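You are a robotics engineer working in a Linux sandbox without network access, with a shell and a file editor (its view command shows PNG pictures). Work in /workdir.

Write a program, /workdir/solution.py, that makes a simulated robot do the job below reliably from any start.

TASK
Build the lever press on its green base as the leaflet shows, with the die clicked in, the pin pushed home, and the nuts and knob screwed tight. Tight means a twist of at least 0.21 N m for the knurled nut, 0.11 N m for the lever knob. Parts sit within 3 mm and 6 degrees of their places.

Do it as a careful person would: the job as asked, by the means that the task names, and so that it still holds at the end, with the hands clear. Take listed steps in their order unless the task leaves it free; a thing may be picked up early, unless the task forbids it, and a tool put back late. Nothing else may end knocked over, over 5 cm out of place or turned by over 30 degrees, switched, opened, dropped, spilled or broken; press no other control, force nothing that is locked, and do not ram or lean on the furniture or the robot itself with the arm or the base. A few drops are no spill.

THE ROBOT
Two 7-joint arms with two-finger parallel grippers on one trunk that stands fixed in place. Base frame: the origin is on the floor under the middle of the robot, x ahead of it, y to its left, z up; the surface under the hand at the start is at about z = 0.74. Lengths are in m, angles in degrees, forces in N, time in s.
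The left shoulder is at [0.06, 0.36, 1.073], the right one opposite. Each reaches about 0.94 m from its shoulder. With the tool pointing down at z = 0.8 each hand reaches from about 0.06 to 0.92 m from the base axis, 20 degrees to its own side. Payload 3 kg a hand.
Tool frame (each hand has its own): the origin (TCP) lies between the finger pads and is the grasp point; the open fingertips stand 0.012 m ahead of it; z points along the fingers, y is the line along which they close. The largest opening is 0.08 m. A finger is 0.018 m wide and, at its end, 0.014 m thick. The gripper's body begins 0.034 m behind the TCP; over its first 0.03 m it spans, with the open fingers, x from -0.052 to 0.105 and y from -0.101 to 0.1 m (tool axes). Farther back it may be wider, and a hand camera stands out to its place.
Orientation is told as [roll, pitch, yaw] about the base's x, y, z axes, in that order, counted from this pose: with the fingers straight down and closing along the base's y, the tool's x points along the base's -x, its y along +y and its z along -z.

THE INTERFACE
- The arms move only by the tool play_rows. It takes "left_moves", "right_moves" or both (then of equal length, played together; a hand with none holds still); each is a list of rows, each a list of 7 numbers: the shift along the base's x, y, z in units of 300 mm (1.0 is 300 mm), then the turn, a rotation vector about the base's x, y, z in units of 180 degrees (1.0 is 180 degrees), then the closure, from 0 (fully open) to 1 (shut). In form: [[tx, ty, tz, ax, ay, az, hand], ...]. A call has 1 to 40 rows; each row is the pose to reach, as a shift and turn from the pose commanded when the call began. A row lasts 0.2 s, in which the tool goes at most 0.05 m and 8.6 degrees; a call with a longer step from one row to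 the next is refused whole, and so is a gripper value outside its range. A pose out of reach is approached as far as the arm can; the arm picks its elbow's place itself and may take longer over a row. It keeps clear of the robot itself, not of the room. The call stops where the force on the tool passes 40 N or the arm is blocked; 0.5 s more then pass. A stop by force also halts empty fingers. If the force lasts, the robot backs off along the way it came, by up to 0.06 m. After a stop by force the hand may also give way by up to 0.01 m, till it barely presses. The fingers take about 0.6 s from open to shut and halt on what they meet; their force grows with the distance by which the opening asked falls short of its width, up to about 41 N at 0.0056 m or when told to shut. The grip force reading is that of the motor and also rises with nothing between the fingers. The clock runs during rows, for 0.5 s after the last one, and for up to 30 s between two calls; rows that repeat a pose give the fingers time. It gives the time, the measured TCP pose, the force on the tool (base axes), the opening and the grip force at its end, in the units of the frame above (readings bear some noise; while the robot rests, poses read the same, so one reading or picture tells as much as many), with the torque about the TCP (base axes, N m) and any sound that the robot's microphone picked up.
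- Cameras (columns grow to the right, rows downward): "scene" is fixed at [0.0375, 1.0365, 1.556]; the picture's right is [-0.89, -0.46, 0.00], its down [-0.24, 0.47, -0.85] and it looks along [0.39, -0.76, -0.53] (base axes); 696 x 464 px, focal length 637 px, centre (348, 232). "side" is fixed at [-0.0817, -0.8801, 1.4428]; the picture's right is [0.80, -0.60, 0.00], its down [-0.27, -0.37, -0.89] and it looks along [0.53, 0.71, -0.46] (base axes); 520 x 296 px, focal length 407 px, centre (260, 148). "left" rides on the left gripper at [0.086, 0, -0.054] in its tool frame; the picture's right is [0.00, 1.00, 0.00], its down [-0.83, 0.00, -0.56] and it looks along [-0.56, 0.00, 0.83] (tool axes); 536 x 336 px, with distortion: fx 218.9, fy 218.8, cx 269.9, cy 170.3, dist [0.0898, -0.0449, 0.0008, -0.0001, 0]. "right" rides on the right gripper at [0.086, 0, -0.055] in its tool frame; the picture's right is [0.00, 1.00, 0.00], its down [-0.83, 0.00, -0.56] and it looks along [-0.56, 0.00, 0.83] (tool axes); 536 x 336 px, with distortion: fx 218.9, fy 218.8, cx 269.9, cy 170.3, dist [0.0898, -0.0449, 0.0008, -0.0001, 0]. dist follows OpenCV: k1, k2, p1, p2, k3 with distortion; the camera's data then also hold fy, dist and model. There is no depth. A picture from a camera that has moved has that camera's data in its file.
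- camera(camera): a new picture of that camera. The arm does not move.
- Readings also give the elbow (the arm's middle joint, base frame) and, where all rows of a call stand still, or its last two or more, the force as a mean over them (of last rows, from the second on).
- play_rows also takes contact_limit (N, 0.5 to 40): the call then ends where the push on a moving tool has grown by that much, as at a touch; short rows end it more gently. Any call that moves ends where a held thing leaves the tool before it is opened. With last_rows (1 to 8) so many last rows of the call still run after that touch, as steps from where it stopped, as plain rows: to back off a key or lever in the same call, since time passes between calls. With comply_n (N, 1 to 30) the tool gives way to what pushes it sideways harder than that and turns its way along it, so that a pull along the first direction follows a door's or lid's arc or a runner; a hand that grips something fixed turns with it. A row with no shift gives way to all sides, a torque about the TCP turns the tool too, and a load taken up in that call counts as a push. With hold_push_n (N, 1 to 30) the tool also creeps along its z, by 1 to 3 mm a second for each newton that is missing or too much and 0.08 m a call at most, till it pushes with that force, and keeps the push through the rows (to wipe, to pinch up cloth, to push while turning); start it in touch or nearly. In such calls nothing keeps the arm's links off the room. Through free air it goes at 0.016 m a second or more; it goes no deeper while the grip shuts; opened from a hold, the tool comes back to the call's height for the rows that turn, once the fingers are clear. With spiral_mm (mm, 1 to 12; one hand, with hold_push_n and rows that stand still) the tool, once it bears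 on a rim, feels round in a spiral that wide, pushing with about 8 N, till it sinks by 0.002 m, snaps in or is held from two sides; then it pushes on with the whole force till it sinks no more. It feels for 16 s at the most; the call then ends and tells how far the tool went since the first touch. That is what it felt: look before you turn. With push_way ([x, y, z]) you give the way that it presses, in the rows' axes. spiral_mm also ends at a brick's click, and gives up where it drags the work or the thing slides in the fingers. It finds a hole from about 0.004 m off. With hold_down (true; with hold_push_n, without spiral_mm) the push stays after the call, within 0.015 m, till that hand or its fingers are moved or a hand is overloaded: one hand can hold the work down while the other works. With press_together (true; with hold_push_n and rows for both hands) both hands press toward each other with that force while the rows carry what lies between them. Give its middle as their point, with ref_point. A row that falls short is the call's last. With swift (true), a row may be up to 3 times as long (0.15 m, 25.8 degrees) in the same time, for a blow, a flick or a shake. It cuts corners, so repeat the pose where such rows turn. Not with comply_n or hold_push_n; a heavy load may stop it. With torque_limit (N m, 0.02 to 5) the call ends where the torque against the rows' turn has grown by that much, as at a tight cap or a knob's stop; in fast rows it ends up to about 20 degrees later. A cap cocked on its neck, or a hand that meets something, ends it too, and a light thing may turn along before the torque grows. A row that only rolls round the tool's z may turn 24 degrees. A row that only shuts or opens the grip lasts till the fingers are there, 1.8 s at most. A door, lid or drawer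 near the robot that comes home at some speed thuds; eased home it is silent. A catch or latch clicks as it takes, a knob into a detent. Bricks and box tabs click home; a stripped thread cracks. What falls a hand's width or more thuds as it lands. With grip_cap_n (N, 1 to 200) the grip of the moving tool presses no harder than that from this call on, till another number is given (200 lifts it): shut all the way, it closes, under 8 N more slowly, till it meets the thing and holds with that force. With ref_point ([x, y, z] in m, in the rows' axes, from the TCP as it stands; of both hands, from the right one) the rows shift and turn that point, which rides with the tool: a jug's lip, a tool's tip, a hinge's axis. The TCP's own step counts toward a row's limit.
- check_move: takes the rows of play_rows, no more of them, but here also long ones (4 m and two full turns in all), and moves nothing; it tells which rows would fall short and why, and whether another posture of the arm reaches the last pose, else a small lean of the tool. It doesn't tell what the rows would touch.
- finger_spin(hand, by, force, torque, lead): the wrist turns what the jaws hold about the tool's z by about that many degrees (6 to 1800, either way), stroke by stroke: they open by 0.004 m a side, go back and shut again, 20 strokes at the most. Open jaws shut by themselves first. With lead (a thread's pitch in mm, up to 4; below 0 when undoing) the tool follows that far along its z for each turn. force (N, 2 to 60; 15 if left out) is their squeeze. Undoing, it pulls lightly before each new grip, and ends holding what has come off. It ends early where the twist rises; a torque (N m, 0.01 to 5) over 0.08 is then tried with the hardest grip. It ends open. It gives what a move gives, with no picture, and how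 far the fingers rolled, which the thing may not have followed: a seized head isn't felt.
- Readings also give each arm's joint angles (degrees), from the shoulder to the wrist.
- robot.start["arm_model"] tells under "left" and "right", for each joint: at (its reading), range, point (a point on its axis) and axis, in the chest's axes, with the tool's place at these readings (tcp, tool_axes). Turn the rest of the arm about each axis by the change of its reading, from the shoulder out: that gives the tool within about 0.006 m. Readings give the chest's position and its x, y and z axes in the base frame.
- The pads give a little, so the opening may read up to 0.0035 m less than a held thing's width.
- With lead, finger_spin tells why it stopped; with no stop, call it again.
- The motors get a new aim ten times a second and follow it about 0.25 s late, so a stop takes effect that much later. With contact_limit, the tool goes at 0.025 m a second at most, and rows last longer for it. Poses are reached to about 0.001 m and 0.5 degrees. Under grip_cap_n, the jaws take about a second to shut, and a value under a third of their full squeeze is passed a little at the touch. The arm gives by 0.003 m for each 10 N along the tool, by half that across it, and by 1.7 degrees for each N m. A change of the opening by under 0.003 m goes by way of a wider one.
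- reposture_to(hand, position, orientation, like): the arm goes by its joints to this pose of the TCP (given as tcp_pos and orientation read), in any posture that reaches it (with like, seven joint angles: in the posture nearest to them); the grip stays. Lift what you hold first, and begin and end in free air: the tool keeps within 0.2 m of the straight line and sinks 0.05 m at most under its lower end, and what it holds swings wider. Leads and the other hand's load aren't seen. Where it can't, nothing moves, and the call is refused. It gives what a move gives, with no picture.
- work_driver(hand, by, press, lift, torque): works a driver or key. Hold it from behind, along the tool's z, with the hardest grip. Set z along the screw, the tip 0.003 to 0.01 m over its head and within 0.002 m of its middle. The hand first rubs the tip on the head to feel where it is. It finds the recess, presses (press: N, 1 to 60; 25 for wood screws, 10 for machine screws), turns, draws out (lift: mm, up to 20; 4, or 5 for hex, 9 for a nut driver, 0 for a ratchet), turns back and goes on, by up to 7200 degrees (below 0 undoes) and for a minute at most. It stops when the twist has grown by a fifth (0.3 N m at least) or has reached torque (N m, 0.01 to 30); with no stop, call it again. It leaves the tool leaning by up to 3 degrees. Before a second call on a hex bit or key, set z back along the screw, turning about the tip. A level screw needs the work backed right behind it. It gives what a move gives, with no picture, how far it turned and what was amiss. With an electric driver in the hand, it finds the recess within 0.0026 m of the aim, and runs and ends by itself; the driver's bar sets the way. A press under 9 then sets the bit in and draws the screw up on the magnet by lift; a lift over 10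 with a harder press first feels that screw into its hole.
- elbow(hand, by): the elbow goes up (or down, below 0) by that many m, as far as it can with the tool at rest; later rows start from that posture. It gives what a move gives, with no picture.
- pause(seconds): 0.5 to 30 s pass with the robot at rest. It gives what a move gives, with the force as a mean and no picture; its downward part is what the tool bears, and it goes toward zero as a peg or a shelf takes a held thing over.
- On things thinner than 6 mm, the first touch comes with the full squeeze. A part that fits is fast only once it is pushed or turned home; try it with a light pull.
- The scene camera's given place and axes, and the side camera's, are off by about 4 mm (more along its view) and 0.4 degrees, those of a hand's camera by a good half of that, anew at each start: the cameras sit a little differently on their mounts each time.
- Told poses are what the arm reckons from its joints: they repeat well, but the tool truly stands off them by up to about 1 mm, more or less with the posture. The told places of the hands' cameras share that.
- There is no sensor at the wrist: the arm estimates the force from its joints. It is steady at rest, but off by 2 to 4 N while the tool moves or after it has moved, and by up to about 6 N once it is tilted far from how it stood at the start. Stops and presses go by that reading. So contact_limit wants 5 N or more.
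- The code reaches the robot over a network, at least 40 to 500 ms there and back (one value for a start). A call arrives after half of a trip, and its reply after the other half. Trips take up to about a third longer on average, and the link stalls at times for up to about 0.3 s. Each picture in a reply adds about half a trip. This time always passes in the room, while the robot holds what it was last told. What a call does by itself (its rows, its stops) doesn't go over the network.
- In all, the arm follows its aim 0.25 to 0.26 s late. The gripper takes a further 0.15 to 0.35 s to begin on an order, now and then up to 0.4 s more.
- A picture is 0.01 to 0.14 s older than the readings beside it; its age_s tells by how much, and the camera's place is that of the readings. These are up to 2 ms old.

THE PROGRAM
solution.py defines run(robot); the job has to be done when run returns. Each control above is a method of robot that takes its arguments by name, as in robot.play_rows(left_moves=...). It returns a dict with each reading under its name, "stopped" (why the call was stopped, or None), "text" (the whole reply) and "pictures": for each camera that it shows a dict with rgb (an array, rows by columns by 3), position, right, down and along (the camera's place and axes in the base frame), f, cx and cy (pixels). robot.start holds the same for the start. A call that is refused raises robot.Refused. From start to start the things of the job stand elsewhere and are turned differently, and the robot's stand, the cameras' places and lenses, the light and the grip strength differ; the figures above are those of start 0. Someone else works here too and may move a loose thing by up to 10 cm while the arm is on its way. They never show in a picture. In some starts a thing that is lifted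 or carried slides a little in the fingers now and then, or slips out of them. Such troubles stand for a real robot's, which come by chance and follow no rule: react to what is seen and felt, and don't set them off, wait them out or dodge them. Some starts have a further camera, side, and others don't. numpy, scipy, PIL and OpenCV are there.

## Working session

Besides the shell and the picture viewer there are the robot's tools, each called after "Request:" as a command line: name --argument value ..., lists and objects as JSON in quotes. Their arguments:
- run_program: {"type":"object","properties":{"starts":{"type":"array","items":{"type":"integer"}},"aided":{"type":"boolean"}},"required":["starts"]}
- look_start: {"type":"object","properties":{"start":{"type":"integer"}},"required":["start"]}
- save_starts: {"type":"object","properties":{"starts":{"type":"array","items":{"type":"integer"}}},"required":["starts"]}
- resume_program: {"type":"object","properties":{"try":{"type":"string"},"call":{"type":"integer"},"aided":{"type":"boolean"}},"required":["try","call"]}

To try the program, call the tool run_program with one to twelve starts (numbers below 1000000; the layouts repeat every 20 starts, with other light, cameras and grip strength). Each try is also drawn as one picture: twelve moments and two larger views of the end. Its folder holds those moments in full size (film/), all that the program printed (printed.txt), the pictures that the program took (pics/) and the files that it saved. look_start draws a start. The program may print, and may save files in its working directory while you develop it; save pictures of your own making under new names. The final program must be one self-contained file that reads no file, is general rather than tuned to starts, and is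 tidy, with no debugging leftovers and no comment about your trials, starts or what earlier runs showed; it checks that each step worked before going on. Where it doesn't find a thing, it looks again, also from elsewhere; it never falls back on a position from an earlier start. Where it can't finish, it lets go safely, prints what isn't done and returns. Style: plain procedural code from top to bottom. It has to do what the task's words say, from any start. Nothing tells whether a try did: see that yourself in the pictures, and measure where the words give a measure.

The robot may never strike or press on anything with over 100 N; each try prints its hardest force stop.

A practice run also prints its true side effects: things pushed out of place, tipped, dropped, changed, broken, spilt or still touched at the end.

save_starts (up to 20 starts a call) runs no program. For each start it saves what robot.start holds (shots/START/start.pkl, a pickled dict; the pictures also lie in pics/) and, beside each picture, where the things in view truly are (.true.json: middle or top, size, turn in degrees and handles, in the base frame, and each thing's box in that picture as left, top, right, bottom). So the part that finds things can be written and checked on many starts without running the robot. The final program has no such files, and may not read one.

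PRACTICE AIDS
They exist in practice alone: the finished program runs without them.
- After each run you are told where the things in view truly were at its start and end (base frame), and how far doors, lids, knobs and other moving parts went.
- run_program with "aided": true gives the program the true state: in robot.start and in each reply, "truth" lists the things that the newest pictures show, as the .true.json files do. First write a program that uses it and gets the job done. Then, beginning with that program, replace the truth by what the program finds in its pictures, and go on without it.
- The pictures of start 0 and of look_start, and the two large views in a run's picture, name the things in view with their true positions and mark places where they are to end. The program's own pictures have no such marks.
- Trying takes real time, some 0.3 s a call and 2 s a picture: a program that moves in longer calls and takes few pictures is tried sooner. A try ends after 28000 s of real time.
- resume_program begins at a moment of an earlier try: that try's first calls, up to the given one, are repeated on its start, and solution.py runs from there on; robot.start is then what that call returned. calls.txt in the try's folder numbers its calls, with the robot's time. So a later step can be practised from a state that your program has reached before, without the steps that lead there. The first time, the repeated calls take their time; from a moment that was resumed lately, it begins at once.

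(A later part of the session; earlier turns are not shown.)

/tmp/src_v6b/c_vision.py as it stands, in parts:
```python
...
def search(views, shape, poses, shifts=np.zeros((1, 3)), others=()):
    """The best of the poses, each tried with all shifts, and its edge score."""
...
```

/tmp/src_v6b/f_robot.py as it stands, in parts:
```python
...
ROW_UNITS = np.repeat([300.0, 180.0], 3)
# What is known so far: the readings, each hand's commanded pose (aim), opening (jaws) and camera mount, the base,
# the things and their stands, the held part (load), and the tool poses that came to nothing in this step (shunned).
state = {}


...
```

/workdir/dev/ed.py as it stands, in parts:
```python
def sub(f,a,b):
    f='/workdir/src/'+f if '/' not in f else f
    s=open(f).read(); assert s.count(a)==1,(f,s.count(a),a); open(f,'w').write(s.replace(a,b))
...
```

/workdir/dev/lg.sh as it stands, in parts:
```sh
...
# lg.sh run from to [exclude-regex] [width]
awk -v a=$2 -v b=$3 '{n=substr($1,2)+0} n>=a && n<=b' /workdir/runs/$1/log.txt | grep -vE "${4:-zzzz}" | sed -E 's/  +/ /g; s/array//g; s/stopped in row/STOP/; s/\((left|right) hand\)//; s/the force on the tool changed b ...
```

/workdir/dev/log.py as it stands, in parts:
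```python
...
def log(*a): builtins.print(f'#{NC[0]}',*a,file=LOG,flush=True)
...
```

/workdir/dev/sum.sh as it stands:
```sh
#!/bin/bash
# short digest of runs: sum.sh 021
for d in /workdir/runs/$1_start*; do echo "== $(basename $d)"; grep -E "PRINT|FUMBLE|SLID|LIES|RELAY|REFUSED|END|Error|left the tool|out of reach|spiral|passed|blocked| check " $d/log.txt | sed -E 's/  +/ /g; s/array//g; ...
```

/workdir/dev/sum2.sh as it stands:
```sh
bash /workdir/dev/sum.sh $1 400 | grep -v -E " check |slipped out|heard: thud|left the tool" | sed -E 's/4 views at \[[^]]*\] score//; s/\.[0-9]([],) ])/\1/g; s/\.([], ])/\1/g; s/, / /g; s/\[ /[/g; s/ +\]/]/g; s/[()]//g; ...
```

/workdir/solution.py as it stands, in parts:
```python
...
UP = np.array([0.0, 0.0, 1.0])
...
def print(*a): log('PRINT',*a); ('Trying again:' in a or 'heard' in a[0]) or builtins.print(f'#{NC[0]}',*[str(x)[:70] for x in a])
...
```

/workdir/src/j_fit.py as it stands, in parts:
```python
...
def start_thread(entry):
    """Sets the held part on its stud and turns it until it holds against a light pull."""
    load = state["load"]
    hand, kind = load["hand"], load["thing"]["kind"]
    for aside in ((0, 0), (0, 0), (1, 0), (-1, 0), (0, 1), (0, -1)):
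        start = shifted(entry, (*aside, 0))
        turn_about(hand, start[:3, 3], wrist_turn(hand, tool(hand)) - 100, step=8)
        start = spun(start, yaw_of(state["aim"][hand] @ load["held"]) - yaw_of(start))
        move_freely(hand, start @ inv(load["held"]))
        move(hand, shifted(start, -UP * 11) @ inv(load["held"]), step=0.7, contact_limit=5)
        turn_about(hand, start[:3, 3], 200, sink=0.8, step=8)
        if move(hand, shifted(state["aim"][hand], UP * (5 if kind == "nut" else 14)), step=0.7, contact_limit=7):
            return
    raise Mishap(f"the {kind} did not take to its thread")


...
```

Request:
resume_program --try "039_start7" --call 682 --aided true

```text
start 7: the program ran to its end; ended at 1786 s after 113 calls; force stops 0; side effects: press nut is still touched; picture: runs/043_start7/film.png
truly, at the start (base frame, m): spring seat middle [0.57, -0.034, 0.744], turned 3.0 degrees; return spring middle [0.293, 0.254, 0.757], turned 18.0 degrees; rubber buffer middle [0.377, -0.165, 0.746], turned -93.0 degrees; thick washer middle [0.396, -0.227, 0.76], turned -91.0 degrees; spring seat middle [0.625, 0.083, 0.744], turned 54.0 degrees; return spring middle [0.33, 0.126, 0.757], turned -66.0 degrees; rubber buffer middle [0.53, 0.208, 0.746], turned 81.0 degrees; thick washer middle [0.396, -0.277, 0.76], turned -91.0 degrees; slide bar middle [0.501, 0.099, 0.747], turned 124.0 degrees; punch middle [0.391, -0.004, 0.78], turned -104.0 degrees; press bridge middle [0.578, -0.26, 0.765], turned 15.0 degrees; press lever middle [0.343, -0.397, 0.75], turned 80.0 degrees; pivot pin middle [0.334, -0.026, 0.747], turned -114.0 degrees; nest die middle [0.387, 0.159, 0.75], turned -137.0 degrees; knurled nut middle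 [0.547, -0.365, 0.748], turned 3.0 degrees; knurled nut middle [0.453, -0.241, 0.748], turned 108.0 degrees
truly, at the end (base frame, m): spring seat middle [0.495, -0.108, 0.758], turned 50.0 degrees; return spring middle [0.495, -0.108, 0.779], turned 7.0 degrees; rubber buffer middle [0.495, -0.108, 0.816], turned -148.0 degrees; thick washer middle [0.495, -0.012, 0.84], turned -79.0 degrees; spring seat middle [0.495, -0.012, 0.758], turned -145.0 degrees; return spring middle [0.494, -0.013, 0.779], turned -79.0 degrees; thick washer middle [0.495, -0.108, 0.84], turned -105.0 degrees; slide bar middle [0.495, -0.06, 0.803], turned 90.0 degrees; punch middle [0.495, -0.06, 0.82], turned -57.0 degrees; press bridge middle [0.512, -0.059, 0.846], turned -90.0 degrees; press lever middle [0.343, -0.397, 0.75], turned 80.0 degrees; pivot pin middle [0.334, -0.026, 0.747], turned -114.0 degrees; nest die middle [0.495, -0.06, 0.758], turned -150.0 degrees; knurled nut middle [0.495, -0.012, 0.856], turned -76.0 degrees; knurled nut middle [0.453, -0.241, 0.748], turned 108.0 degrees; lever knob middle [0.306, -0.228, 0.757], turned 100.0 degrees
^^^^^^^^^^^^^^^^^^^^^^^^^^^^^^^
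RuntimeError: practice over
```

```bash
cd /workdir && bash dev/sum2.sh 043
```

```text
== 043_start7
#27 LIES nut 0.38 [10 -14 105] [0 0] 0 [[9 -14 108 44 52] [-42 -180 8 108 0]] 16 s
#40 LIES nut 0.06 [49 19 30] [-8 65] 3 [[9 -14 108 44 52] [-42 -180 8 108 0]] 17 s
#53 LIES nut 0.00 [174 168 35] [-0 0] 0 [[9 -14 108 44 52] [-42 -180 8 108 0]] 13 s
#65 shove True [10 -14 97 0 0]
#65 the nut had to be moved to where it can be gripped
#93 LIES nut 0.81 [-130 -81 8] [-0 0] 0 [[-131 -81 8 69 0] [-42 -180 8 108 0]] 2 s
 def screw_tight*a: raise RuntimeError'practice over'
RuntimeError: practice over
#112 END cpu 77 t 1785.8
```

```bash
cd /workdir && cat > /tmp/e.py <<'E'
exec(open('/workdir/dev/ed.py').read())
sub('f_robot.py','''# What is known so far: the readings, each hand's commanded pose (aim), opening (jaws) and camera mount, the base,
# the things and their stands, the held part (load), and the tool poses that came to nothing in this step (shunned).
''','''# What is known so far: the readings, each hand's commanded pose (aim), opening (jaws) and camera mount, the base,
# the things and their stands, where lost parts were last seen, the held part (load), and the tool poses that
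# came to nothing in this step (shunned).
''')
E
python /tmp/e.py; python dev/build.py; python -m pyflakes solution.py 2>&1 | head; awk 'length>120' solution.py; python -c "
import ast,builtins,re
s=open('solution.py').read(); t=ast.parse(s)
defs={n.name for n in t.body if isinstance(n,(ast.FunctionDef,ast.ClassDef))}
print([d for d in defs if len(re.findall(r'\b'+d+r'\b',s))<2])
import solution
names={n.id for n in ast.walk(t) if isinstance(n,ast.Name) and isinstance(n.ctx,ast.Load)}
stored={n.id for n in ast.walk(t) if isinstance(n,ast.Name) and isinstance(n.ctx,ast.Store)}|{a.arg for a in ast.walk(t) if isinstance(a,ast.arg)}|{n.name for n in ast.walk(t) if isinstance(n,(ast.FunctionDef,ast.ExceptHandler))}
print(names-stored-set(dir(solution))-set(dir(builtins)))
"; rm -rf /tmp/src_v6c; cp -r src /tmp/src_v6c; cp solution.py /tmp/solution_v6c.py; md5sum solution.py
```

```text
1897 lines
python3.13: No module named pyflakes
[]
set()
4cfce4f726e827362cd893ac5a21f90f  solution.py
```

Request:
run_program --starts '[135,136,137,138,139,141]'

```text
start 135: the program ran to its end; ended at 1707 s after 1003 calls; force stops 0; side effects: none; picture: runs/044_start135/film.png
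truly, at the start (base frame, m): spring seat middle [0.755, 0.128, 0.744], turned 33.0 degrees; return spring middle [0.527, -0.158, 0.757], turned 48.0 degrees; rubber buffer middle [0.672, 0.171, 0.746], turned 33.0 degrees; thick washer middle [0.575, -0.207, 0.76], turned -82.0 degrees; spring seat middle [0.506, -0.203, 0.744], turned -4.0 degrees; return spring middle [0.593, 0.233, 0.757], turned -9.0 degrees; rubber buffer middle [0.776, 0.269, 0.746], turned 10.0 degrees; thick washer middle [0.581, -0.256, 0.76], turned -82.0 degrees; slide bar middle [0.503, 0.196, 0.747], turned 86.0 degrees; punch middle [0.567, 0.09, 0.78], turned -119.0 degrees; press bridge middle [0.697, -0.205, 0.765], turned 131.0 degrees; press lever middle [0.702, -0.334, 0.75], turned 71.0 degrees; pivot pin middle [0.468, -0.058, 0.747], turned -51.0 degrees; nest die middle [0.564, 0.31, 0.75], turned -118.0 degrees; knurled nut middle [0.468, -0.294, 0.748], turned 128.0 degrees; knurled nut middle [0.546, -0.081, 0.748], turned -65.0 degrees
truly, at the end (base frame, m): spring seat middle [0.645, 0.038, 0.758], turned 40.0 degrees; return spring middle [0.645, -0.058, 0.779], turned 50.0 degrees; rubber buffer middle [0.645, -0.058, 0.816], turned 56.0 degrees; thick washer middle [0.644, -0.058, 0.839], turned -85.0 degrees; spring seat middle [0.645, -0.058, 0.758], turned -10.0 degrees; return spring middle [0.645, 0.037, 0.779], turned -6.0 degrees; rubber buffer middle [0.645, 0.038, 0.816], turned 16.0 degrees; slide bar middle [0.645, -0.01, 0.803], turned 90.0 degrees; punch middle [0.645, -0.01, 0.82], turned -124.0 degrees; press bridge middle [0.659, -0.01, 0.848], turned -90.0 degrees; press lever middle [0.633, -0.01, 0.864], turned -91.0 degrees; pivot pin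 middle [0.678, -0.018, 0.861], turned 167.0 degrees; nest die middle [0.645, -0.01, 0.758], turned -142.0 degrees; knurled nut middle [0.645, -0.058, 0.85], turned 79.0 degrees; knurled nut middle [0.645, 0.038, 0.85], turned -99.0 degrees; lever knob middle [0.562, -0.009, 0.884], turned -91.0 degrees
Trying again: the spring sits askew in the fingers
The nut is tight, at about 0.51 N m.
The nut is tight, at about 0.43 N m.
The knob is tight, at about 0.38 N m.
The press is built.

start 136: the program ran to its end; ended at 2068 s after 1121 calls; force stops 0; side effects: none; picture: runs/044_start136/film.png
truly, at the start (base frame, m): spring seat middle [0.688, 0.267, 0.744], turned 123.0 degrees; return spring middle [0.724, 0.418, 0.757], turned 95.0 degrees; rubber buffer middle [0.378, 0.102, 0.746], turned 166.0 degrees; thick washer middle [0.476, -0.065, 0.76], turned -105.0 degrees; spring seat middle [0.488, 0.127, 0.744], turned 32.0 degrees; return spring middle [0.634, 0.317, 0.757], turned 135.0 degrees; rubber buffer middle [0.482, 0.23, 0.746], turned 88.0 degrees; thick washer middle [0.462, -0.113, 0.76], turned -105.0 degrees; slide bar middle [0.504, 0.422, 0.747], turned 15.0 degrees; punch middle [0.524, 0.324, 0.78], turned -116.0 degrees; press bridge middle [0.659, -0.102, 0.765], turned 154.0 degrees; press lever middle [0.593, -0.194, 0.75], turned 93.0 degrees; pivot pin middle [0.464, 0.062, 0.747], turned -56.0 degrees; nest die middle [0.444, 0.274, 0.75], turned -103.0 degrees; knurled nut middle [0.718, 0.019, 0.748], turned -135.0 degrees; knurled nut middle [0.362, -0.205, 0.748], turned 130.0 degrees
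truly, at the end (base frame, m): spring seat middle [0.595, 0.188, 0.758], turned 110.0 degrees; return spring middle [0.594, 0.188, 0.779], turned 77.0 degrees; rubber buffer middle [0.595, 0.093, 0.816], turned 149.0 degrees; spring seat middle [0.595, 0.092, 0.758], turned 11.0 degrees; return spring middle [0.595, 0.091, 0.779], turned 117.0 degrees; rubber buffer middle [0.595, 0.188, 0.816], turned 107.0 degrees; thick washer middle [0.594, 0.092, 0.839], turned -82.0 degrees; slide bar middle [0.595, 0.14, 0.803], turned -90.0 degrees; punch middle [0.595, 0.14, 0.82], turned -134.0 degrees; press bridge middle [0.609, 0.14, 0.848], turned -90.0 degrees; press lever middle [0.583, 0.14, 0.864], turned -90.0 degrees; pivot pin middle [0.628, 0.132, 0.861], turned 166.0 degrees; nest die middle [0.595, 0.14, 0.758], turned -127.0 degrees; knurled nut middle [0.595, 0.092, 0.85], turned 120.0 degrees; knurled nut middle [0.595, 0.188, 0.85], turned 72.0 degrees; lever knob middle [0.512, 0.141, 0.884], turned 41.0 degrees
Trying again: the bar slipped out of the fingers
Trying again: the bridge sits askew in the fingers
The nut is tight, at about 0.40 N m.
The nut is tight, at about 0.48 N m.
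The knob is tight, at about 0.37 N m.
The press is built.

start 137: the program ran to its end; ended at 2038 s after 1139 calls; force stops 0; side effects: none; picture: runs/044_start137/film.png
truly, at the start (base frame, m): spring seat middle [0.435, 0.123, 0.744], turned 0.0 degrees; return spring middle [0.248, -0.043, 0.757], turned 41.0 degrees; rubber buffer middle [0.349, 0.381, 0.746], turned -85.0 degrees; thick washer middle [0.334, -0.13, 0.76], turned -112.0 degrees; spring seat middle [0.616, 0.317, 0.744], turned -105.0 degrees; return spring middle [0.306, 0.269, 0.757], turned 114.0 degrees; rubber buffer middle [0.557, 0.198, 0.746], turned 164.0 degrees; thick washer middle [0.315, -0.177, 0.76], turned -112.0 degrees; slide bar middle [0.423, 0.271, 0.747], turned 46.0 degrees; punch middle [0.329, 0.112, 0.78], turned -64.0 degrees; press bridge middle [0.556, -0.1, 0.765], turned -168.0 degrees; press lever middle [0.515, -0.226, 0.75], turned -102.0 degrees; pivot pin middle [0.328, 0.007, 0.747], turned -95.0 degrees; nest die middle [0.514, 0.276, 0.75], turned 8.0 degrees; knurled nut middle [0.32, -0.319, 0.748], turned 44.0 degrees; knurled nut middle [0.583, 0.048, 0.748], turned 52.0 degrees
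truly, at the end (base frame, m): spring seat middle [0.495, -0.008, 0.758], turned -6.0 degrees; return spring middle [0.495, -0.008, 0.779], turned 52.0 degrees; rubber buffer middle [0.495, -0.008, 0.816], turned -108.0 degrees; thick washer middle [0.494, 0.088, 0.839], turned -95.0 degrees; spring seat middle [0.495, 0.088, 0.758], turned -116.0 degrees; return spring middle [0.495, 0.088, 0.779], turned 100.0 degrees; rubber buffer middle [0.495, 0.088, 0.816], turned -179.0 degrees; slide bar middle [0.495, 0.04, 0.803], turned 90.0 degrees; punch middle [0.495, 0.04, 0.82], turned -77.0 degrees; press bridge middle [0.509, 0.04, 0.848], turned -90.0 degrees; press lever middle [0.483, 0.039, 0.864], turned -90.0 degrees; pivot pin middle [0.528, 0.032, 0.861], turned 166.0 degrees; nest die middle [0.495, 0.04, 0.758], turned -16.0 degrees; knurled nut middle [0.495, -0.008, 0.85], turned -32.0 degrees; knurled nut middle [0.495, 0.088, 0.85], turned 166.0 degrees; lever knob middle [0.412, 0.039, 0.884], turned -101.0 degrees
Trying again: the buffer is not where it was seen
The nut is tight, at about 0.46 N m.
The nut is tight, at about 0.48 N m.
The knob is tight, at about 0.38 N m.
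The press is built.

start 138: the program ran to its end; ended at 1454 s after 944 calls; force stops 0; side effects: none; picture: runs/044_start138/film.png
truly, at the start (base frame, m): spring seat middle [0.562, 0.038, 0.744], turned -38.0 degrees; return spring middle [0.456, 0.063, 0.757], turned -55.0 degrees; rubber buffer middle [0.518, 0.38, 0.746], turned 42.0 degrees; thick washer middle [0.519, -0.057, 0.76], turned -89.0 degrees; spring seat middle [0.457, 0.156, 0.744], turned 162.0 degrees; return spring middle [0.433, 0.257, 0.757], turned -52.0 degrees; rubber buffer middle [0.451, 0.423, 0.746], turned 142.0 degrees; thick washer middle [0.52, -0.107, 0.76], turned -89.0 degrees; slide bar middle [0.68, 0.254, 0.747], turned -28.0 degrees; punch middle [0.534, 0.124, 0.78], turned -117.0 degrees; press bridge middle [0.633, -0.089, 0.765], turned -179.0 degrees; press lever middle [0.741, -0.234, 0.75], turned 134.0 degrees; pivot pin middle [0.487, 0.007, 0.747], turned -59.0 degrees; nest die middle [0.548, 0.244, 0.75], turned -139.0 degrees; knurled nut middle [0.785, 0.007, 0.748], turned 97.0 degrees; knurled nut middle [0.528, -0.22, 0.748], turned 2.0 degrees
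truly, at the end (base frame, m): spring seat middle [0.645, 0.138, 0.758], turned -50.0 degrees; return spring middle [0.646, 0.138, 0.779], turned -30.0 degrees; rubber buffer middle [0.645, 0.137, 0.816], turned 55.0 degrees; thick washer middle [0.645, 0.138, 0.839], turned -82.0 degrees; spring seat middle [0.645, 0.042, 0.758], turned -162.0 degrees; return spring middle [0.644, 0.042, 0.779], turned -57.0 degrees; rubber buffer middle [0.645, 0.042, 0.816], turned 119.0 degrees; thick washer middle [0.644, 0.042, 0.839], turned -84.0 degrees; slide bar middle [0.645, 0.089, 0.803], turned -90.0 degrees; punch middle [0.645, 0.089, 0.82], turned -122.0 degrees; press bridge middle [0.66, 0.09, 0.848], turned -90.0 degrees; press lever middle [0.634, 0.09, 0.864], turned -90.0 degrees; pivot pin middle [0.679, 0.082, 0.861], turned 167.0 degrees; nest die middle [0.645, 0.09, 0.758], turned -157.0 degrees; knurled nut middle [0.645, 0.042, 0.85], turned 113.0 degrees; knurled nut middle [0.645, 0.138, 0.85], turned -64.0 degrees
The nut is tight, at about 0.63 N m.
The nut is tight, at about 0.49 N m.
The knob is tight, at about 0.39 N m.
The press is built.

start 139: the program ran to its end; ended at 1589 s after 1108 calls; force stops 1, the hardest at 40 N; side effects: none; picture: runs/044_start139/film.png
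truly, at the start (base frame, m): spring seat middle [0.762, 0.299, 0.744], turned -103.0 degrees; return spring middle [0.716, 0.234, 0.757], turned -32.0 degrees; rubber buffer middle [0.634, -0.034, 0.746], turned 149.0 degrees; thick washer middle [0.534, -0.043, 0.76], turned -88.0 degrees; spring seat middle [0.761, 0.382, 0.744], turned -139.0 degrees; return spring middle [0.471, 0.313, 0.757], turned 112.0 degrees; rubber buffer middle [0.798, 0.166, 0.746], turned 108.0 degrees; thick washer middle [0.536, -0.093, 0.76], turned -88.0 degrees; slide bar middle [0.66, 0.312, 0.747], turned 97.0 degrees; punch middle [0.499, 0.079, 0.78], turned -66.0 degrees; press bridge middle [0.731, -0.097, 0.765], turned 180.0 degrees; press lever middle [0.804, -0.197, 0.75], turned 71.0 degrees; pivot pin middle [0.549, 0.181, 0.747], turned -99.0 degrees; nest die middle [0.842, 0.331, 0.75], turned 159.0 degrees; knurled nut middle [0.787, 0.033, 0.748], turned -45.0 degrees; knurled nut middle [0.594, -0.185, 0.748], turned 15.0 degrees
truly, at the end (base frame, m): spring seat middle [0.695, 0.042, 0.758], turned -116.0 degrees; return spring middle [0.695, 0.138, 0.779], turned -39.0 degrees; rubber buffer middle [0.695, 0.137, 0.816], turned -176.0 degrees; spring seat middle [0.695, 0.137, 0.758], turned -156.0 degrees; return spring middle [0.695, 0.042, 0.779], turned 117.0 degrees; rubber buffer middle [0.695, 0.042, 0.816], turned 78.0 degrees; thick washer middle [0.694, 0.042, 0.839], turned -89.0 degrees; slide bar middle [0.695, 0.089, 0.803], turned 90.0 degrees; punch middle [0.695, 0.09, 0.82], turned -66.0 degrees; press bridge middle [0.71, 0.089, 0.848], turned -90.0 degrees; press lever middle [0.684, 0.09, 0.864], turned -91.0 degrees; pivot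 pin middle [0.728, 0.081, 0.861], turned 167.0 degrees; nest die middle [0.695, 0.09, 0.758], turned 105.0 degrees; knurled nut middle [0.695, 0.138, 0.85], turned -169.0 degrees; knurled nut middle [0.695, 0.042, 0.85], turned -11.0 degrees; lever knob middle [0.612, 0.091, 0.884], turned -30.0 degrees
The nut is tight, at about 0.48 N m.
Trying again: the right hand fell short of its goal
Trying again: the nut is caught
The nut is tight, at about 0.47 N m.
The knob is tight, at about 0.21 N m.
The press is built.

start 141: the program ran to its end; ended at 1604 s after 1035 calls; force stops 0; side effects: none; picture: runs/044_start141/film.png
truly, at the start (base frame, m): spring seat middle [0.473, 0.119, 0.744], turned -130.0 degrees; return spring middle [0.366, 0.157, 0.757], turned -108.0 degrees; rubber buffer middle [0.458, 0.03, 0.746], turned -56.0 degrees; thick washer middle [0.395, -0.07, 0.76], turned -64.0 degrees; spring seat middle [0.643, 0.161, 0.744], turned -162.0 degrees; return spring middle [0.715, 0.142, 0.757], turned 129.0 degrees; rubber buffer middle [0.576, 0.349, 0.746], turned 78.0 degrees; thick washer middle [0.417, -0.114, 0.76], turned -64.0 degrees; slide bar middle [0.679, 0.286, 0.747], turned 14.0 degrees; punch middle [0.518, 0.214, 0.78], turned -73.0 degrees; press bridge middle [0.687, -0.176, 0.765], turned -176.0 degrees; press lever middle [0.557, -0.299, 0.75], turned -87.0 degrees; pivot pin middle [0.409, 0.093, 0.747], turned -111.0 degrees; nest die middle [0.422, 0.267, 0.75], turned 154.0 degrees; knurled nut middle [0.679, -0.071, 0.748], turned -161.0 degrees; knurled nut middle [0.39, -0.267, 0.748], turned 7.0 degrees
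truly, at the end (base frame, m): spring seat middle [0.595, 0.088, 0.758], turned -130.0 degrees; return spring middle [0.595, -0.008, 0.779], turned -140.0 degrees; rubber buffer middle [0.595, -0.008, 0.816], turned -53.0 degrees; thick washer middle [0.594, 0.088, 0.839], turned -47.0 degrees; spring seat middle [0.595, -0.008, 0.758], turned -143.0 degrees; return spring middle [0.595, 0.088, 0.779], turned 111.0 degrees; rubber buffer middle [0.594, 0.088, 0.816], turned 66.0 degrees; thick washer middle [0.594, -0.008, 0.839], turned -70.0 degrees; slide bar middle [0.595, 0.039, 0.803], turned -90.0 degrees; punch middle [0.595, 0.04, 0.82], turned -84.0 degrees; press bridge middle [0.609, 0.04, 0.848], turned -90.0 degrees; press lever middle [0.583, 0.039, 0.864], turned -90.0 degrees; pivot pin middle [0.628, 0.032, 0.861], turned 166.0 degrees; nest die middle [0.595, 0.04, 0.758], turned 124.0 degrees; knurled nut middle [0.595, -0.008, 0.85], turned 132.0 degrees; knurled nut middle [0.595, 0.088, 0.85], turned -64.0 degrees
The nut is tight, at about 0.44 N m.
Trying again: the nut slipped out of the fingers
The nut is tight, at about 0.47 N m.
The knob is tight, at about 0.36 N m.
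The press is built.
```

```bash
cd /workdir; cat runs/044_start139/printed.txt | head; head -3 runs/044_start139/calls.txt | cut -c1-250; grep -n -i -E "passed|40 N|force" runs/044_start139/calls.txt | cut -c1-250 | head; ls runs/044_start139 runs/044_start139/film
```

```text
The nut is tight, at about 0.48 N m.
Trying again: the right hand fell short of its goal
Trying again: the nut is caught
The nut is tight, at about 0.47 N m.
The knob is tight, at about 0.21 N m.
The press is built.
1 2.9 s play_rows
2 3.0 s check_move
3 5.0 s play_rows
runs/044_start139:
calls.txt
film
film.png
pics
printed.txt
solution.py

runs/044_start139/film:
00_0s.png
01_38s.png
02_111s.png
03_172s.png
04_248s.png
05_385s.png
06_532s.png
07_810s.png
08_947s.png
09_1106s.png
10_1362s.png
11_1589s.png
```

View /workdir/runs/044_start138/film.png

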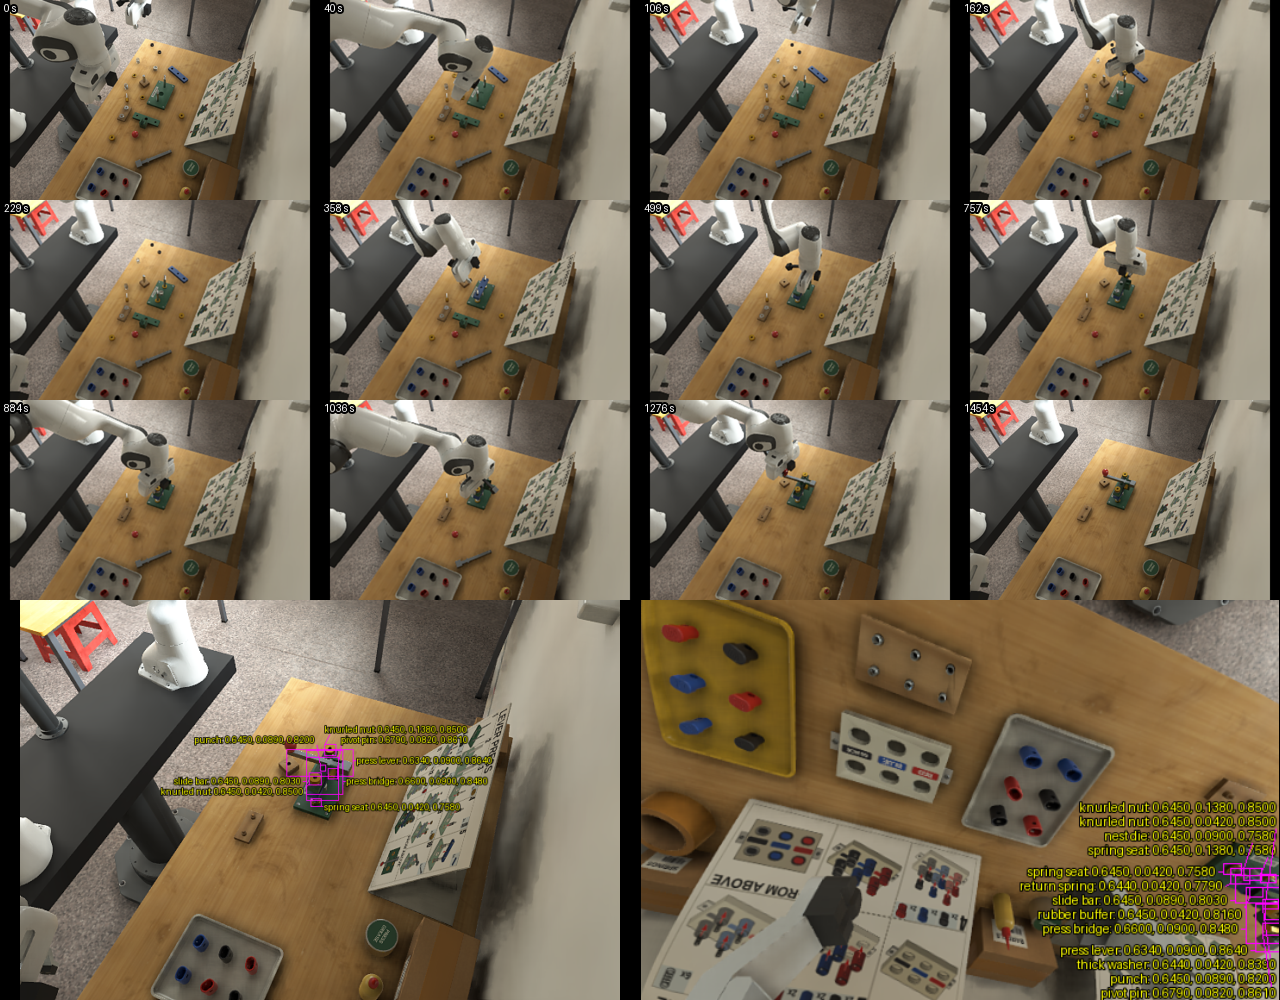

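```bash
cd /workdir && awk '{d=$2-p; p=$2; if ($1>=430 && $1<=720) printf "%s%s:%.1f ", ($4=="camera"?"\nCAM":($4=="check_move"?"chk":"")), ($4=="camera"?$1:""), d}' runs/044_start139/calls.txt | sed -E 's/(:[01]\.[0-9] ){8,}/... /g' | cut -c1-260; awk 'NF>4' runs/044_start139/calls.txt | head -5; grep -h -B14 -A6 "fell short" runs/0[23]*/log.txt | grep -B14 -A6 "fell short" | grep -c "fell short"; grep -l "fell short" runs/0[23]*/log.txt
```

```text
... chk:0.1 :4.0 
CAM544:0.0 :3.7 :2.8 chk:0.1 :3.6 
CAM549:0.1 :3.8 
CAM551:0.0 :2.4 :1.4 
CAM554:0.1 :1.5 
CAM556:0.1 :5.1 
CAM558:0.1 :1.6 :4.0 :1.0 :1.2 :6.0 :2.4 :5.8 :1.0 :2.0 :6.0 :2.4 :6.0 :1.0 :1.0 :1.0 :1.2 :1.4 :1.6 :4.7 :1.0 chk:0.1 :4.8 
CAM581:0.1 chk:0.2 :2.6 
CAM584:0.1 chk:0.2 :3.4 
CAM587:0.1 :4.4 
CAM589:0.1 :3.8 
CAM591:0.0 :2.5 :1.3 
CAM594:0.1 :1.3 :1.0 :2.2 :1.4 :2.9 :1.8 :1.0 :2.8 :1.4 :3.0 :1.7 :1.0 :3.0 :1.4 :3.0 :1.8 :0.9 :2.8 :1.4 :3.0 :1.8 :0.9 :2.8 :1.4 :3.0 :1.8 :1.0 :3.0 :1.4 :2.9 :2.1 :0.9 :3.0 :1.8 :3.0 :1.8 :1.0 :2.8 :1.3 :3.0 :1.8 :1.0 :3.0 :1.4 :2.9 ... 
6
runs/021_start38/log.txt
runs/022_start63/log.txt
runs/028_start63/log.txt
runs/036_start120/log.txt
```

```bash
cd /workdir && for r in 036_start120 021_start38; do grep -B9 -A3 "fell short" runs/$r/log.txt | sed -E 's/  +/ /g; s/stopped in row/STOP/' | cut -c1-165; echo; done; cat > /tmp/a.py <<'E'
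import glob,re
import numpy as np
for f in sorted(glob.glob('/workdir/runs/0[23]*/log.txt')):
    if f.split('/')[-2][:3] not in('029','036','039'): continue
    L=[l for l in open(f) if ' play ' in l]
    for i,l in enumerate(L):
        if "{'contact_limit': 5}" in l:
            j=next(k for k in range(i+1,len(L)) if "'contact_limit': 7" in L[k])
            g=lambda l:(float(re.search(r't [\d.]+ \[(.*?)\]',l)[1].split()[2]),eval(re.search(r'F (\[.*?\])',l)[1])[2],(re.search(r'stopped in row (\d+)',l) or [0,'-'])[1],re.search(r'play . (\d+)',l)[1])
            a,b=g(l),g(L[j])
            if a[0]<135: print(f.split('/')[-2][9:],a[:3],b,end=' | ')
E
python /tmp/a.py | tr -d "',"
```

```text
#774 play r 2 {'contact_limit': 15} t 1153.4 [-103. -294. 33.3] [-0.2, -0.1, 19.9] F [0.4, 0.3, 0.5] Mz -0.1 w 27.0 28.7
#775 held nut [0. 0. 0. 0. 0.] near [-0. 0. -0. 0.] scores 0.87 0.87 w 27.0
#775 way 17 z [38, 64, 75, 125, 136, 137] 0.3 s
#777 held nut [0. 0. 0. 0. 0.] near [-0. -0.1 -0.5 -0. ] scores 0.85 0.84 w 27.0
#778 lineup [-0.5 0.8 -0.1 0. 0. 0.1] 0.87
#781 play r 17 {'contact_limit': 5} t 1167.8 [ -1.9 -48.6 125.5] [-0.1, -0.1, 179.1] F [1.7, -0.3, 1.9] Mz 0.2 w 27.0 28.8 STOP 5 (right hand): the force on the tool
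#783 play r 9 {'contact_limit': 7} t 1176.3 [ 0.9 -49. 124.9] [-0.6, 0.1, -20.3] F [0.4, -4.9, -5.9] Mz 0.17 w 27.0 29.2
#786 play r 2 {'contact_limit': 12} t 1184.4 [ -1.5 -48.5 126.3] [0.2, -0.1, 178.7] F [2.6, -5.4, -8.3] Mz -0.01 w 26.2 29.1
#787 play r 2 {'contact_limit': 12} t 1185.5 [ -1.5 -48.4 126.3] [0.3, -0.1, 178.6] F [4.5, -8.6, -11.7] Mz -0.01 w 26.2 29.3
#787 PRINT Trying again: the right hand fell short of its goal
#788 play r 2 {'contact_limit': 15} t 1187.0 [ -2.6 -47. 137.6] [0.6, -0.1, 178.7] F [0.4, -2.4, 9.4] Mz 0.12 w 0.0 23.0 STOP 2 (right hand): the force on the tool c
#790 PRINT Trying again: the nut slipped out of the fingers
#800 CHECK nut 7.643635294412093 home 0.35 [-0.5 -0.2 -0.8 0. 0. 0. ] raised 0.81 [-0.7 -0.5 7.6] []

#444 play r 2 {'contact_limit': 20} t 774.9 [ -2.1 -48.8 177. ] [-0.2, 0.0, 49.7] F [2.1, -0.2, 0.0] Mz -0.35 w 8.1 0.1
#454 CHECK nut None home 0.12 [-0.4 -0.1 -1. 0. 0. 0. ] raised 0.03 [-1. 0.1 3.6] [[-29.0, -99.0, 8.0, 177.0, 180], [0.0, 48.0, 110.0, -49.0, 0]]
#480 LIES nut 4 views at [-28.5 -99.5 8. ] score 0.72 (array([-28.2, -98.5, 8.5]), array([ -0., 180.]), 2) [[-29.0, -99.0, 8.0, 177.0, 180], [0.0, 48.0, 110.0, -49.0
#482 check left hand would fall short: row 4, 5 (row 4: the arm is stretched; short by 0.008 m and 1.0 degrees; another posture of the arm reaches the last pose)
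#483 check left hand would fall short: row 4, 5 (row 4: the arm is stretched; short by 0.008 m and 1.0 degrees; another posture of the arm reaches the last pose)
#484 PLAN nut left RELAY cost 50.0 pick [-28.2 -98.5 15.6 -98. 132. ] put [-141.4 192.9 49.9 -30. 138. ] gripcost 0.0 26.6 s [ -1. -8. -21. 128. -4. 60. -41.]
#485 play l 21 {} t 866.6 [ -40.3 -176.3 107.6] [-0.2, 47.6, -98.3] F [2.6, -1.2, 1.9] Mz 0.29 w 40.0 0.0 left hand out of reach, approached as far as the arm can: r
#486 play l 2 {} t 867.4 [ -41.5 -175.8 97.4] [-0.3, 47.7, -98.4] F [2.1, -1.6, -1.0] Mz 0.45 w 40.0 0.1 left hand out of reach, approached as far as the arm can: ro
#487 play l 2 {} t 868.2 [ -41.8 -175.3 93.9] [0.3, 48.1, -97.9] F [2.2, -1.8, 0.3] Mz 0.25 w 40.0 0.0 left hand out of reach, approached as far as the arm can: row 
#487 PRINT Trying again: the left hand fell short of its goal
#488 play l 2 {'contact_limit': 20} t 869.1 [ -43.3 -176.8 94.7] [0.2, 48.0, -98.0] F [2.3, -1.2, 0.7] Mz 0.18 w 40.0 0.0 left hand out of reach, approached as far a
#490 PLAN nut left RELAY cost 55.3 pick [ -28.2 -98.5 18. -101.6 131.7] put [-141.4 192.9 49.9 -30. 138. ] gripcost 4.0 27.9 s [ 58. 69. -22. 34. -17. 109. -56.]
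#491 play l 6 {} t 900.6 [ -40.2 -174.8 109.3] [-6.2, 47.9, -106.4] F [2.5, -1.4, 1.0] Mz 0.23 w 40.0 0.0 left hand out of reach, approached as far as the arm can: r
#492 play l 2 {} t 901.4 [ -40.5 -174.5 104.1] [-6.1, 47.8, -106.3] F [1.4, 0.3, 2.3] Mz 0.22 w 40.0 0.1 left hand out of reach, approached as far as the arm can: ro
#493 PRINT Trying again: the left hand fell short of its goal
#494 play l 2 {'contact_limit': 20} t 904.9 [ -41. -174.8 89.4] [-5.6, 47.7, -105.8] F [1.8, -0.4, 0.5] Mz 0.2 w 40.0 0.0 left hand out of reach, approached as far a
#497 REPOSTURE left [51.0, -23.0, -68.9, 126.4, -23.9, 64.5, -25.3] -> [-22.3, -7.7, -1.1, 127.8, -0.5, 59.7, -43.0] None
#498 PLAN nut right RELAY cost 60.6 pick [-28.2 -98.5 18. -76.5 131.7] put [ -36.7 -142.8 49.9 60. 138. ] gripcost 4.0 29.3 s [-53. -9. 29. 128. 5. 60. -47.]

101 (126.1 0.4 6) (125.4 -1.8 6 9) | 101 (126.1 0.5 9) (125.2 -0.7 6 9) | 103 (125.7 -1.8 8) (125.1 -1.6 6 9) | 103 (126.3 -0.4 6) (125.8 0.6 9 9) | 106 (126.3 0.7 7) (125.6 -2.8 6 9) | 106 (126.5 0.6 5) (126.1 1.0 7 9) | 107 (125.9 -1.6 7) (125.8 -1.1 6 9) | 107 (125.8 -1.5 6) (125.3 -0.8 6 9) | 109 (125.9 -2.2 7) (125.4 -0.3 8 9) | 109 (126.8 -0.4 6) (126.2 -1.6 6 9) | 110 (125.9 1.8 7) (125.5 0.2 6 9) | 110 (126.5 2.3 6) (126.1 -0.9 4 9) | 111 (125.8 0.0 6) (125.4 -0.5 6 9) | 111 (125.6 1.4 6) (125.2 -0.7 6 9) | 114 (125.9 0.2 8) (125.4 0.2 6 9) | 114 (126.0 0.7 7) (125.4 -0.8 6 9) | 120 (130.1 -0.5 6) (129.4 0.1 6 9) | 120 (125.5 1.9 5) (124.9 -5.9 - 9) | 122 (126.5 -2.6 6) (125.7 -2.2 5 9) | 122 (126.2 -1.4 7) (125.8 -3.6 5 9) | 124 (125.9 -0.3 6) (125.2 1.6 7 9) | 124 (125.8 -0.9 9) (125.0 -0.8 7 9) | 125 (127.8 -1.6 6) (125.8 0.6 8 9) | 125 (126.5 1.3 6) (126.1 2.5 7 9) | 130 (125.9 0.5 6) (125.3 0.9 5 9) | 130 (125.7 0.8 7) (125.3 -0.1 6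 9) | 132 (126.1 1.7 6) (125.3 -0.5 7 9) | 132 (125.7 1.1 6) (125.0 -0.2 7 9) | 133 (126.8 1.1 6) (126.3 1.1 7 9) | 133 (125.7 0.8 6) (124.9 -1.1 7 9) | 16 (125.7 0.6 7) (125.3 -0.3 6 9) | 17 (126.0 -0.7 6) (125.4 -0.6 6 9) | 18 (126.3 0.1 7) (125.6 0.4 6 9) | 
```

```bash
cd /workdir && sed -i 's/if a\[0\]<135/if a[0]>135/' /tmp/a.py && python /tmp/a.py | tr -d "',"; echo; cat runs/029*/log.txt runs/036*/log.txt runs/023*/log.txt runs/039*/log.txt | grep "Trying again" | sed -E 's/^#[0-9]+ PRINT Trying again: //' | sort | uniq -c | sort -rn | grep -v -E "slipped|not where"
```

```text
101 (155.8 3.7 11) (157.5 -1.7 7 20) | 103 (153.4 -0.1 17) (161.7 -2.3 17 20) | 106 (153.7 0.1 15) (160.4 -3.1 15 20) | 107 (154.1 0.8 15) (156.1 -1.4 8 20) | 109 (154.3 1.9 13) (159.1 -1.7 12 20) | 110 (158.8 4.1 14) (165.8 -1.9 15 20) | 111 (152.2 2.1 17) (161.5 -0.2 18 20) | 114 (155.9 1.7 11) (156.2 -1.0 6 20) | 120 (152.9 1.7 16) (163.2 -1.0 20 20) | 122 (154.7 -0.4 14) (157.7 -5.4 10 20) | 124 (154.4 1.6 16) (158.9 -1.4 13 20) | 125 (156.0 -0.5 -) (168.8 -1.3 - 20) | 125 (155.7 0.7 -) (167.9 -1.6 - 20) | 125 (155.3 0.8 -) (168.2 -1.1 - 20) | 125 (157.5 2.2 17) (160.6 -3.9 14 20) | 130 (157.2 0.4 12) (161.1 -1.3 12 20) | 132 (153.0 1.8 16) (156.9 -1.4 12 20) | 133 (153.5 2.1 16) (158.5 -1.0 13 20) | 
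      3 the spring sits askew in the fingers
      1 the right hand was stopped
      1 the right hand fell short of its goal
      1 the grip on the buffer has the wrong width
      1 the die had to be slid to where it can be gripped
```

```bash
cd /workdir && cat > /tmp/e.py <<'E'
exec(open('/workdir/dev/ed.py').read())
sub('j_fit.py','-UP * 11)','-UP * 13.5)')
sub('j_fit.py','(5 if kind == "nut" else 14)','(8 if kind == "nut" else 14)')
E
python /tmp/e.py; python dev/build.py; diff solution.py /tmp/solution_v6c.py; rm -rf /tmp/src_v6d; cp -r src /tmp/src_v6d; cp solution.py /tmp/solution_v6d.py; md5sum solution.py
```

```text
1897 lines
1747c1747
<         move(hand, shifted(start, -UP * 13.5) @ inv(load["held"]), step=0.7, contact_limit=5)
---
>         move(hand, shifted(start, -UP * 11) @ inv(load["held"]), step=0.7, contact_limit=5)
1749c1749
<         if move(hand, shifted(state["aim"][hand], UP * (8 if kind == "nut" else 14)), step=0.7, contact_limit=7):
---
>         if move(hand, shifted(state["aim"][hand], UP * (5 if kind == "nut" else 14)), step=0.7, contact_limit=7):
50d9e23567ff2ec6fc148811bc9b1505  solution.py
```

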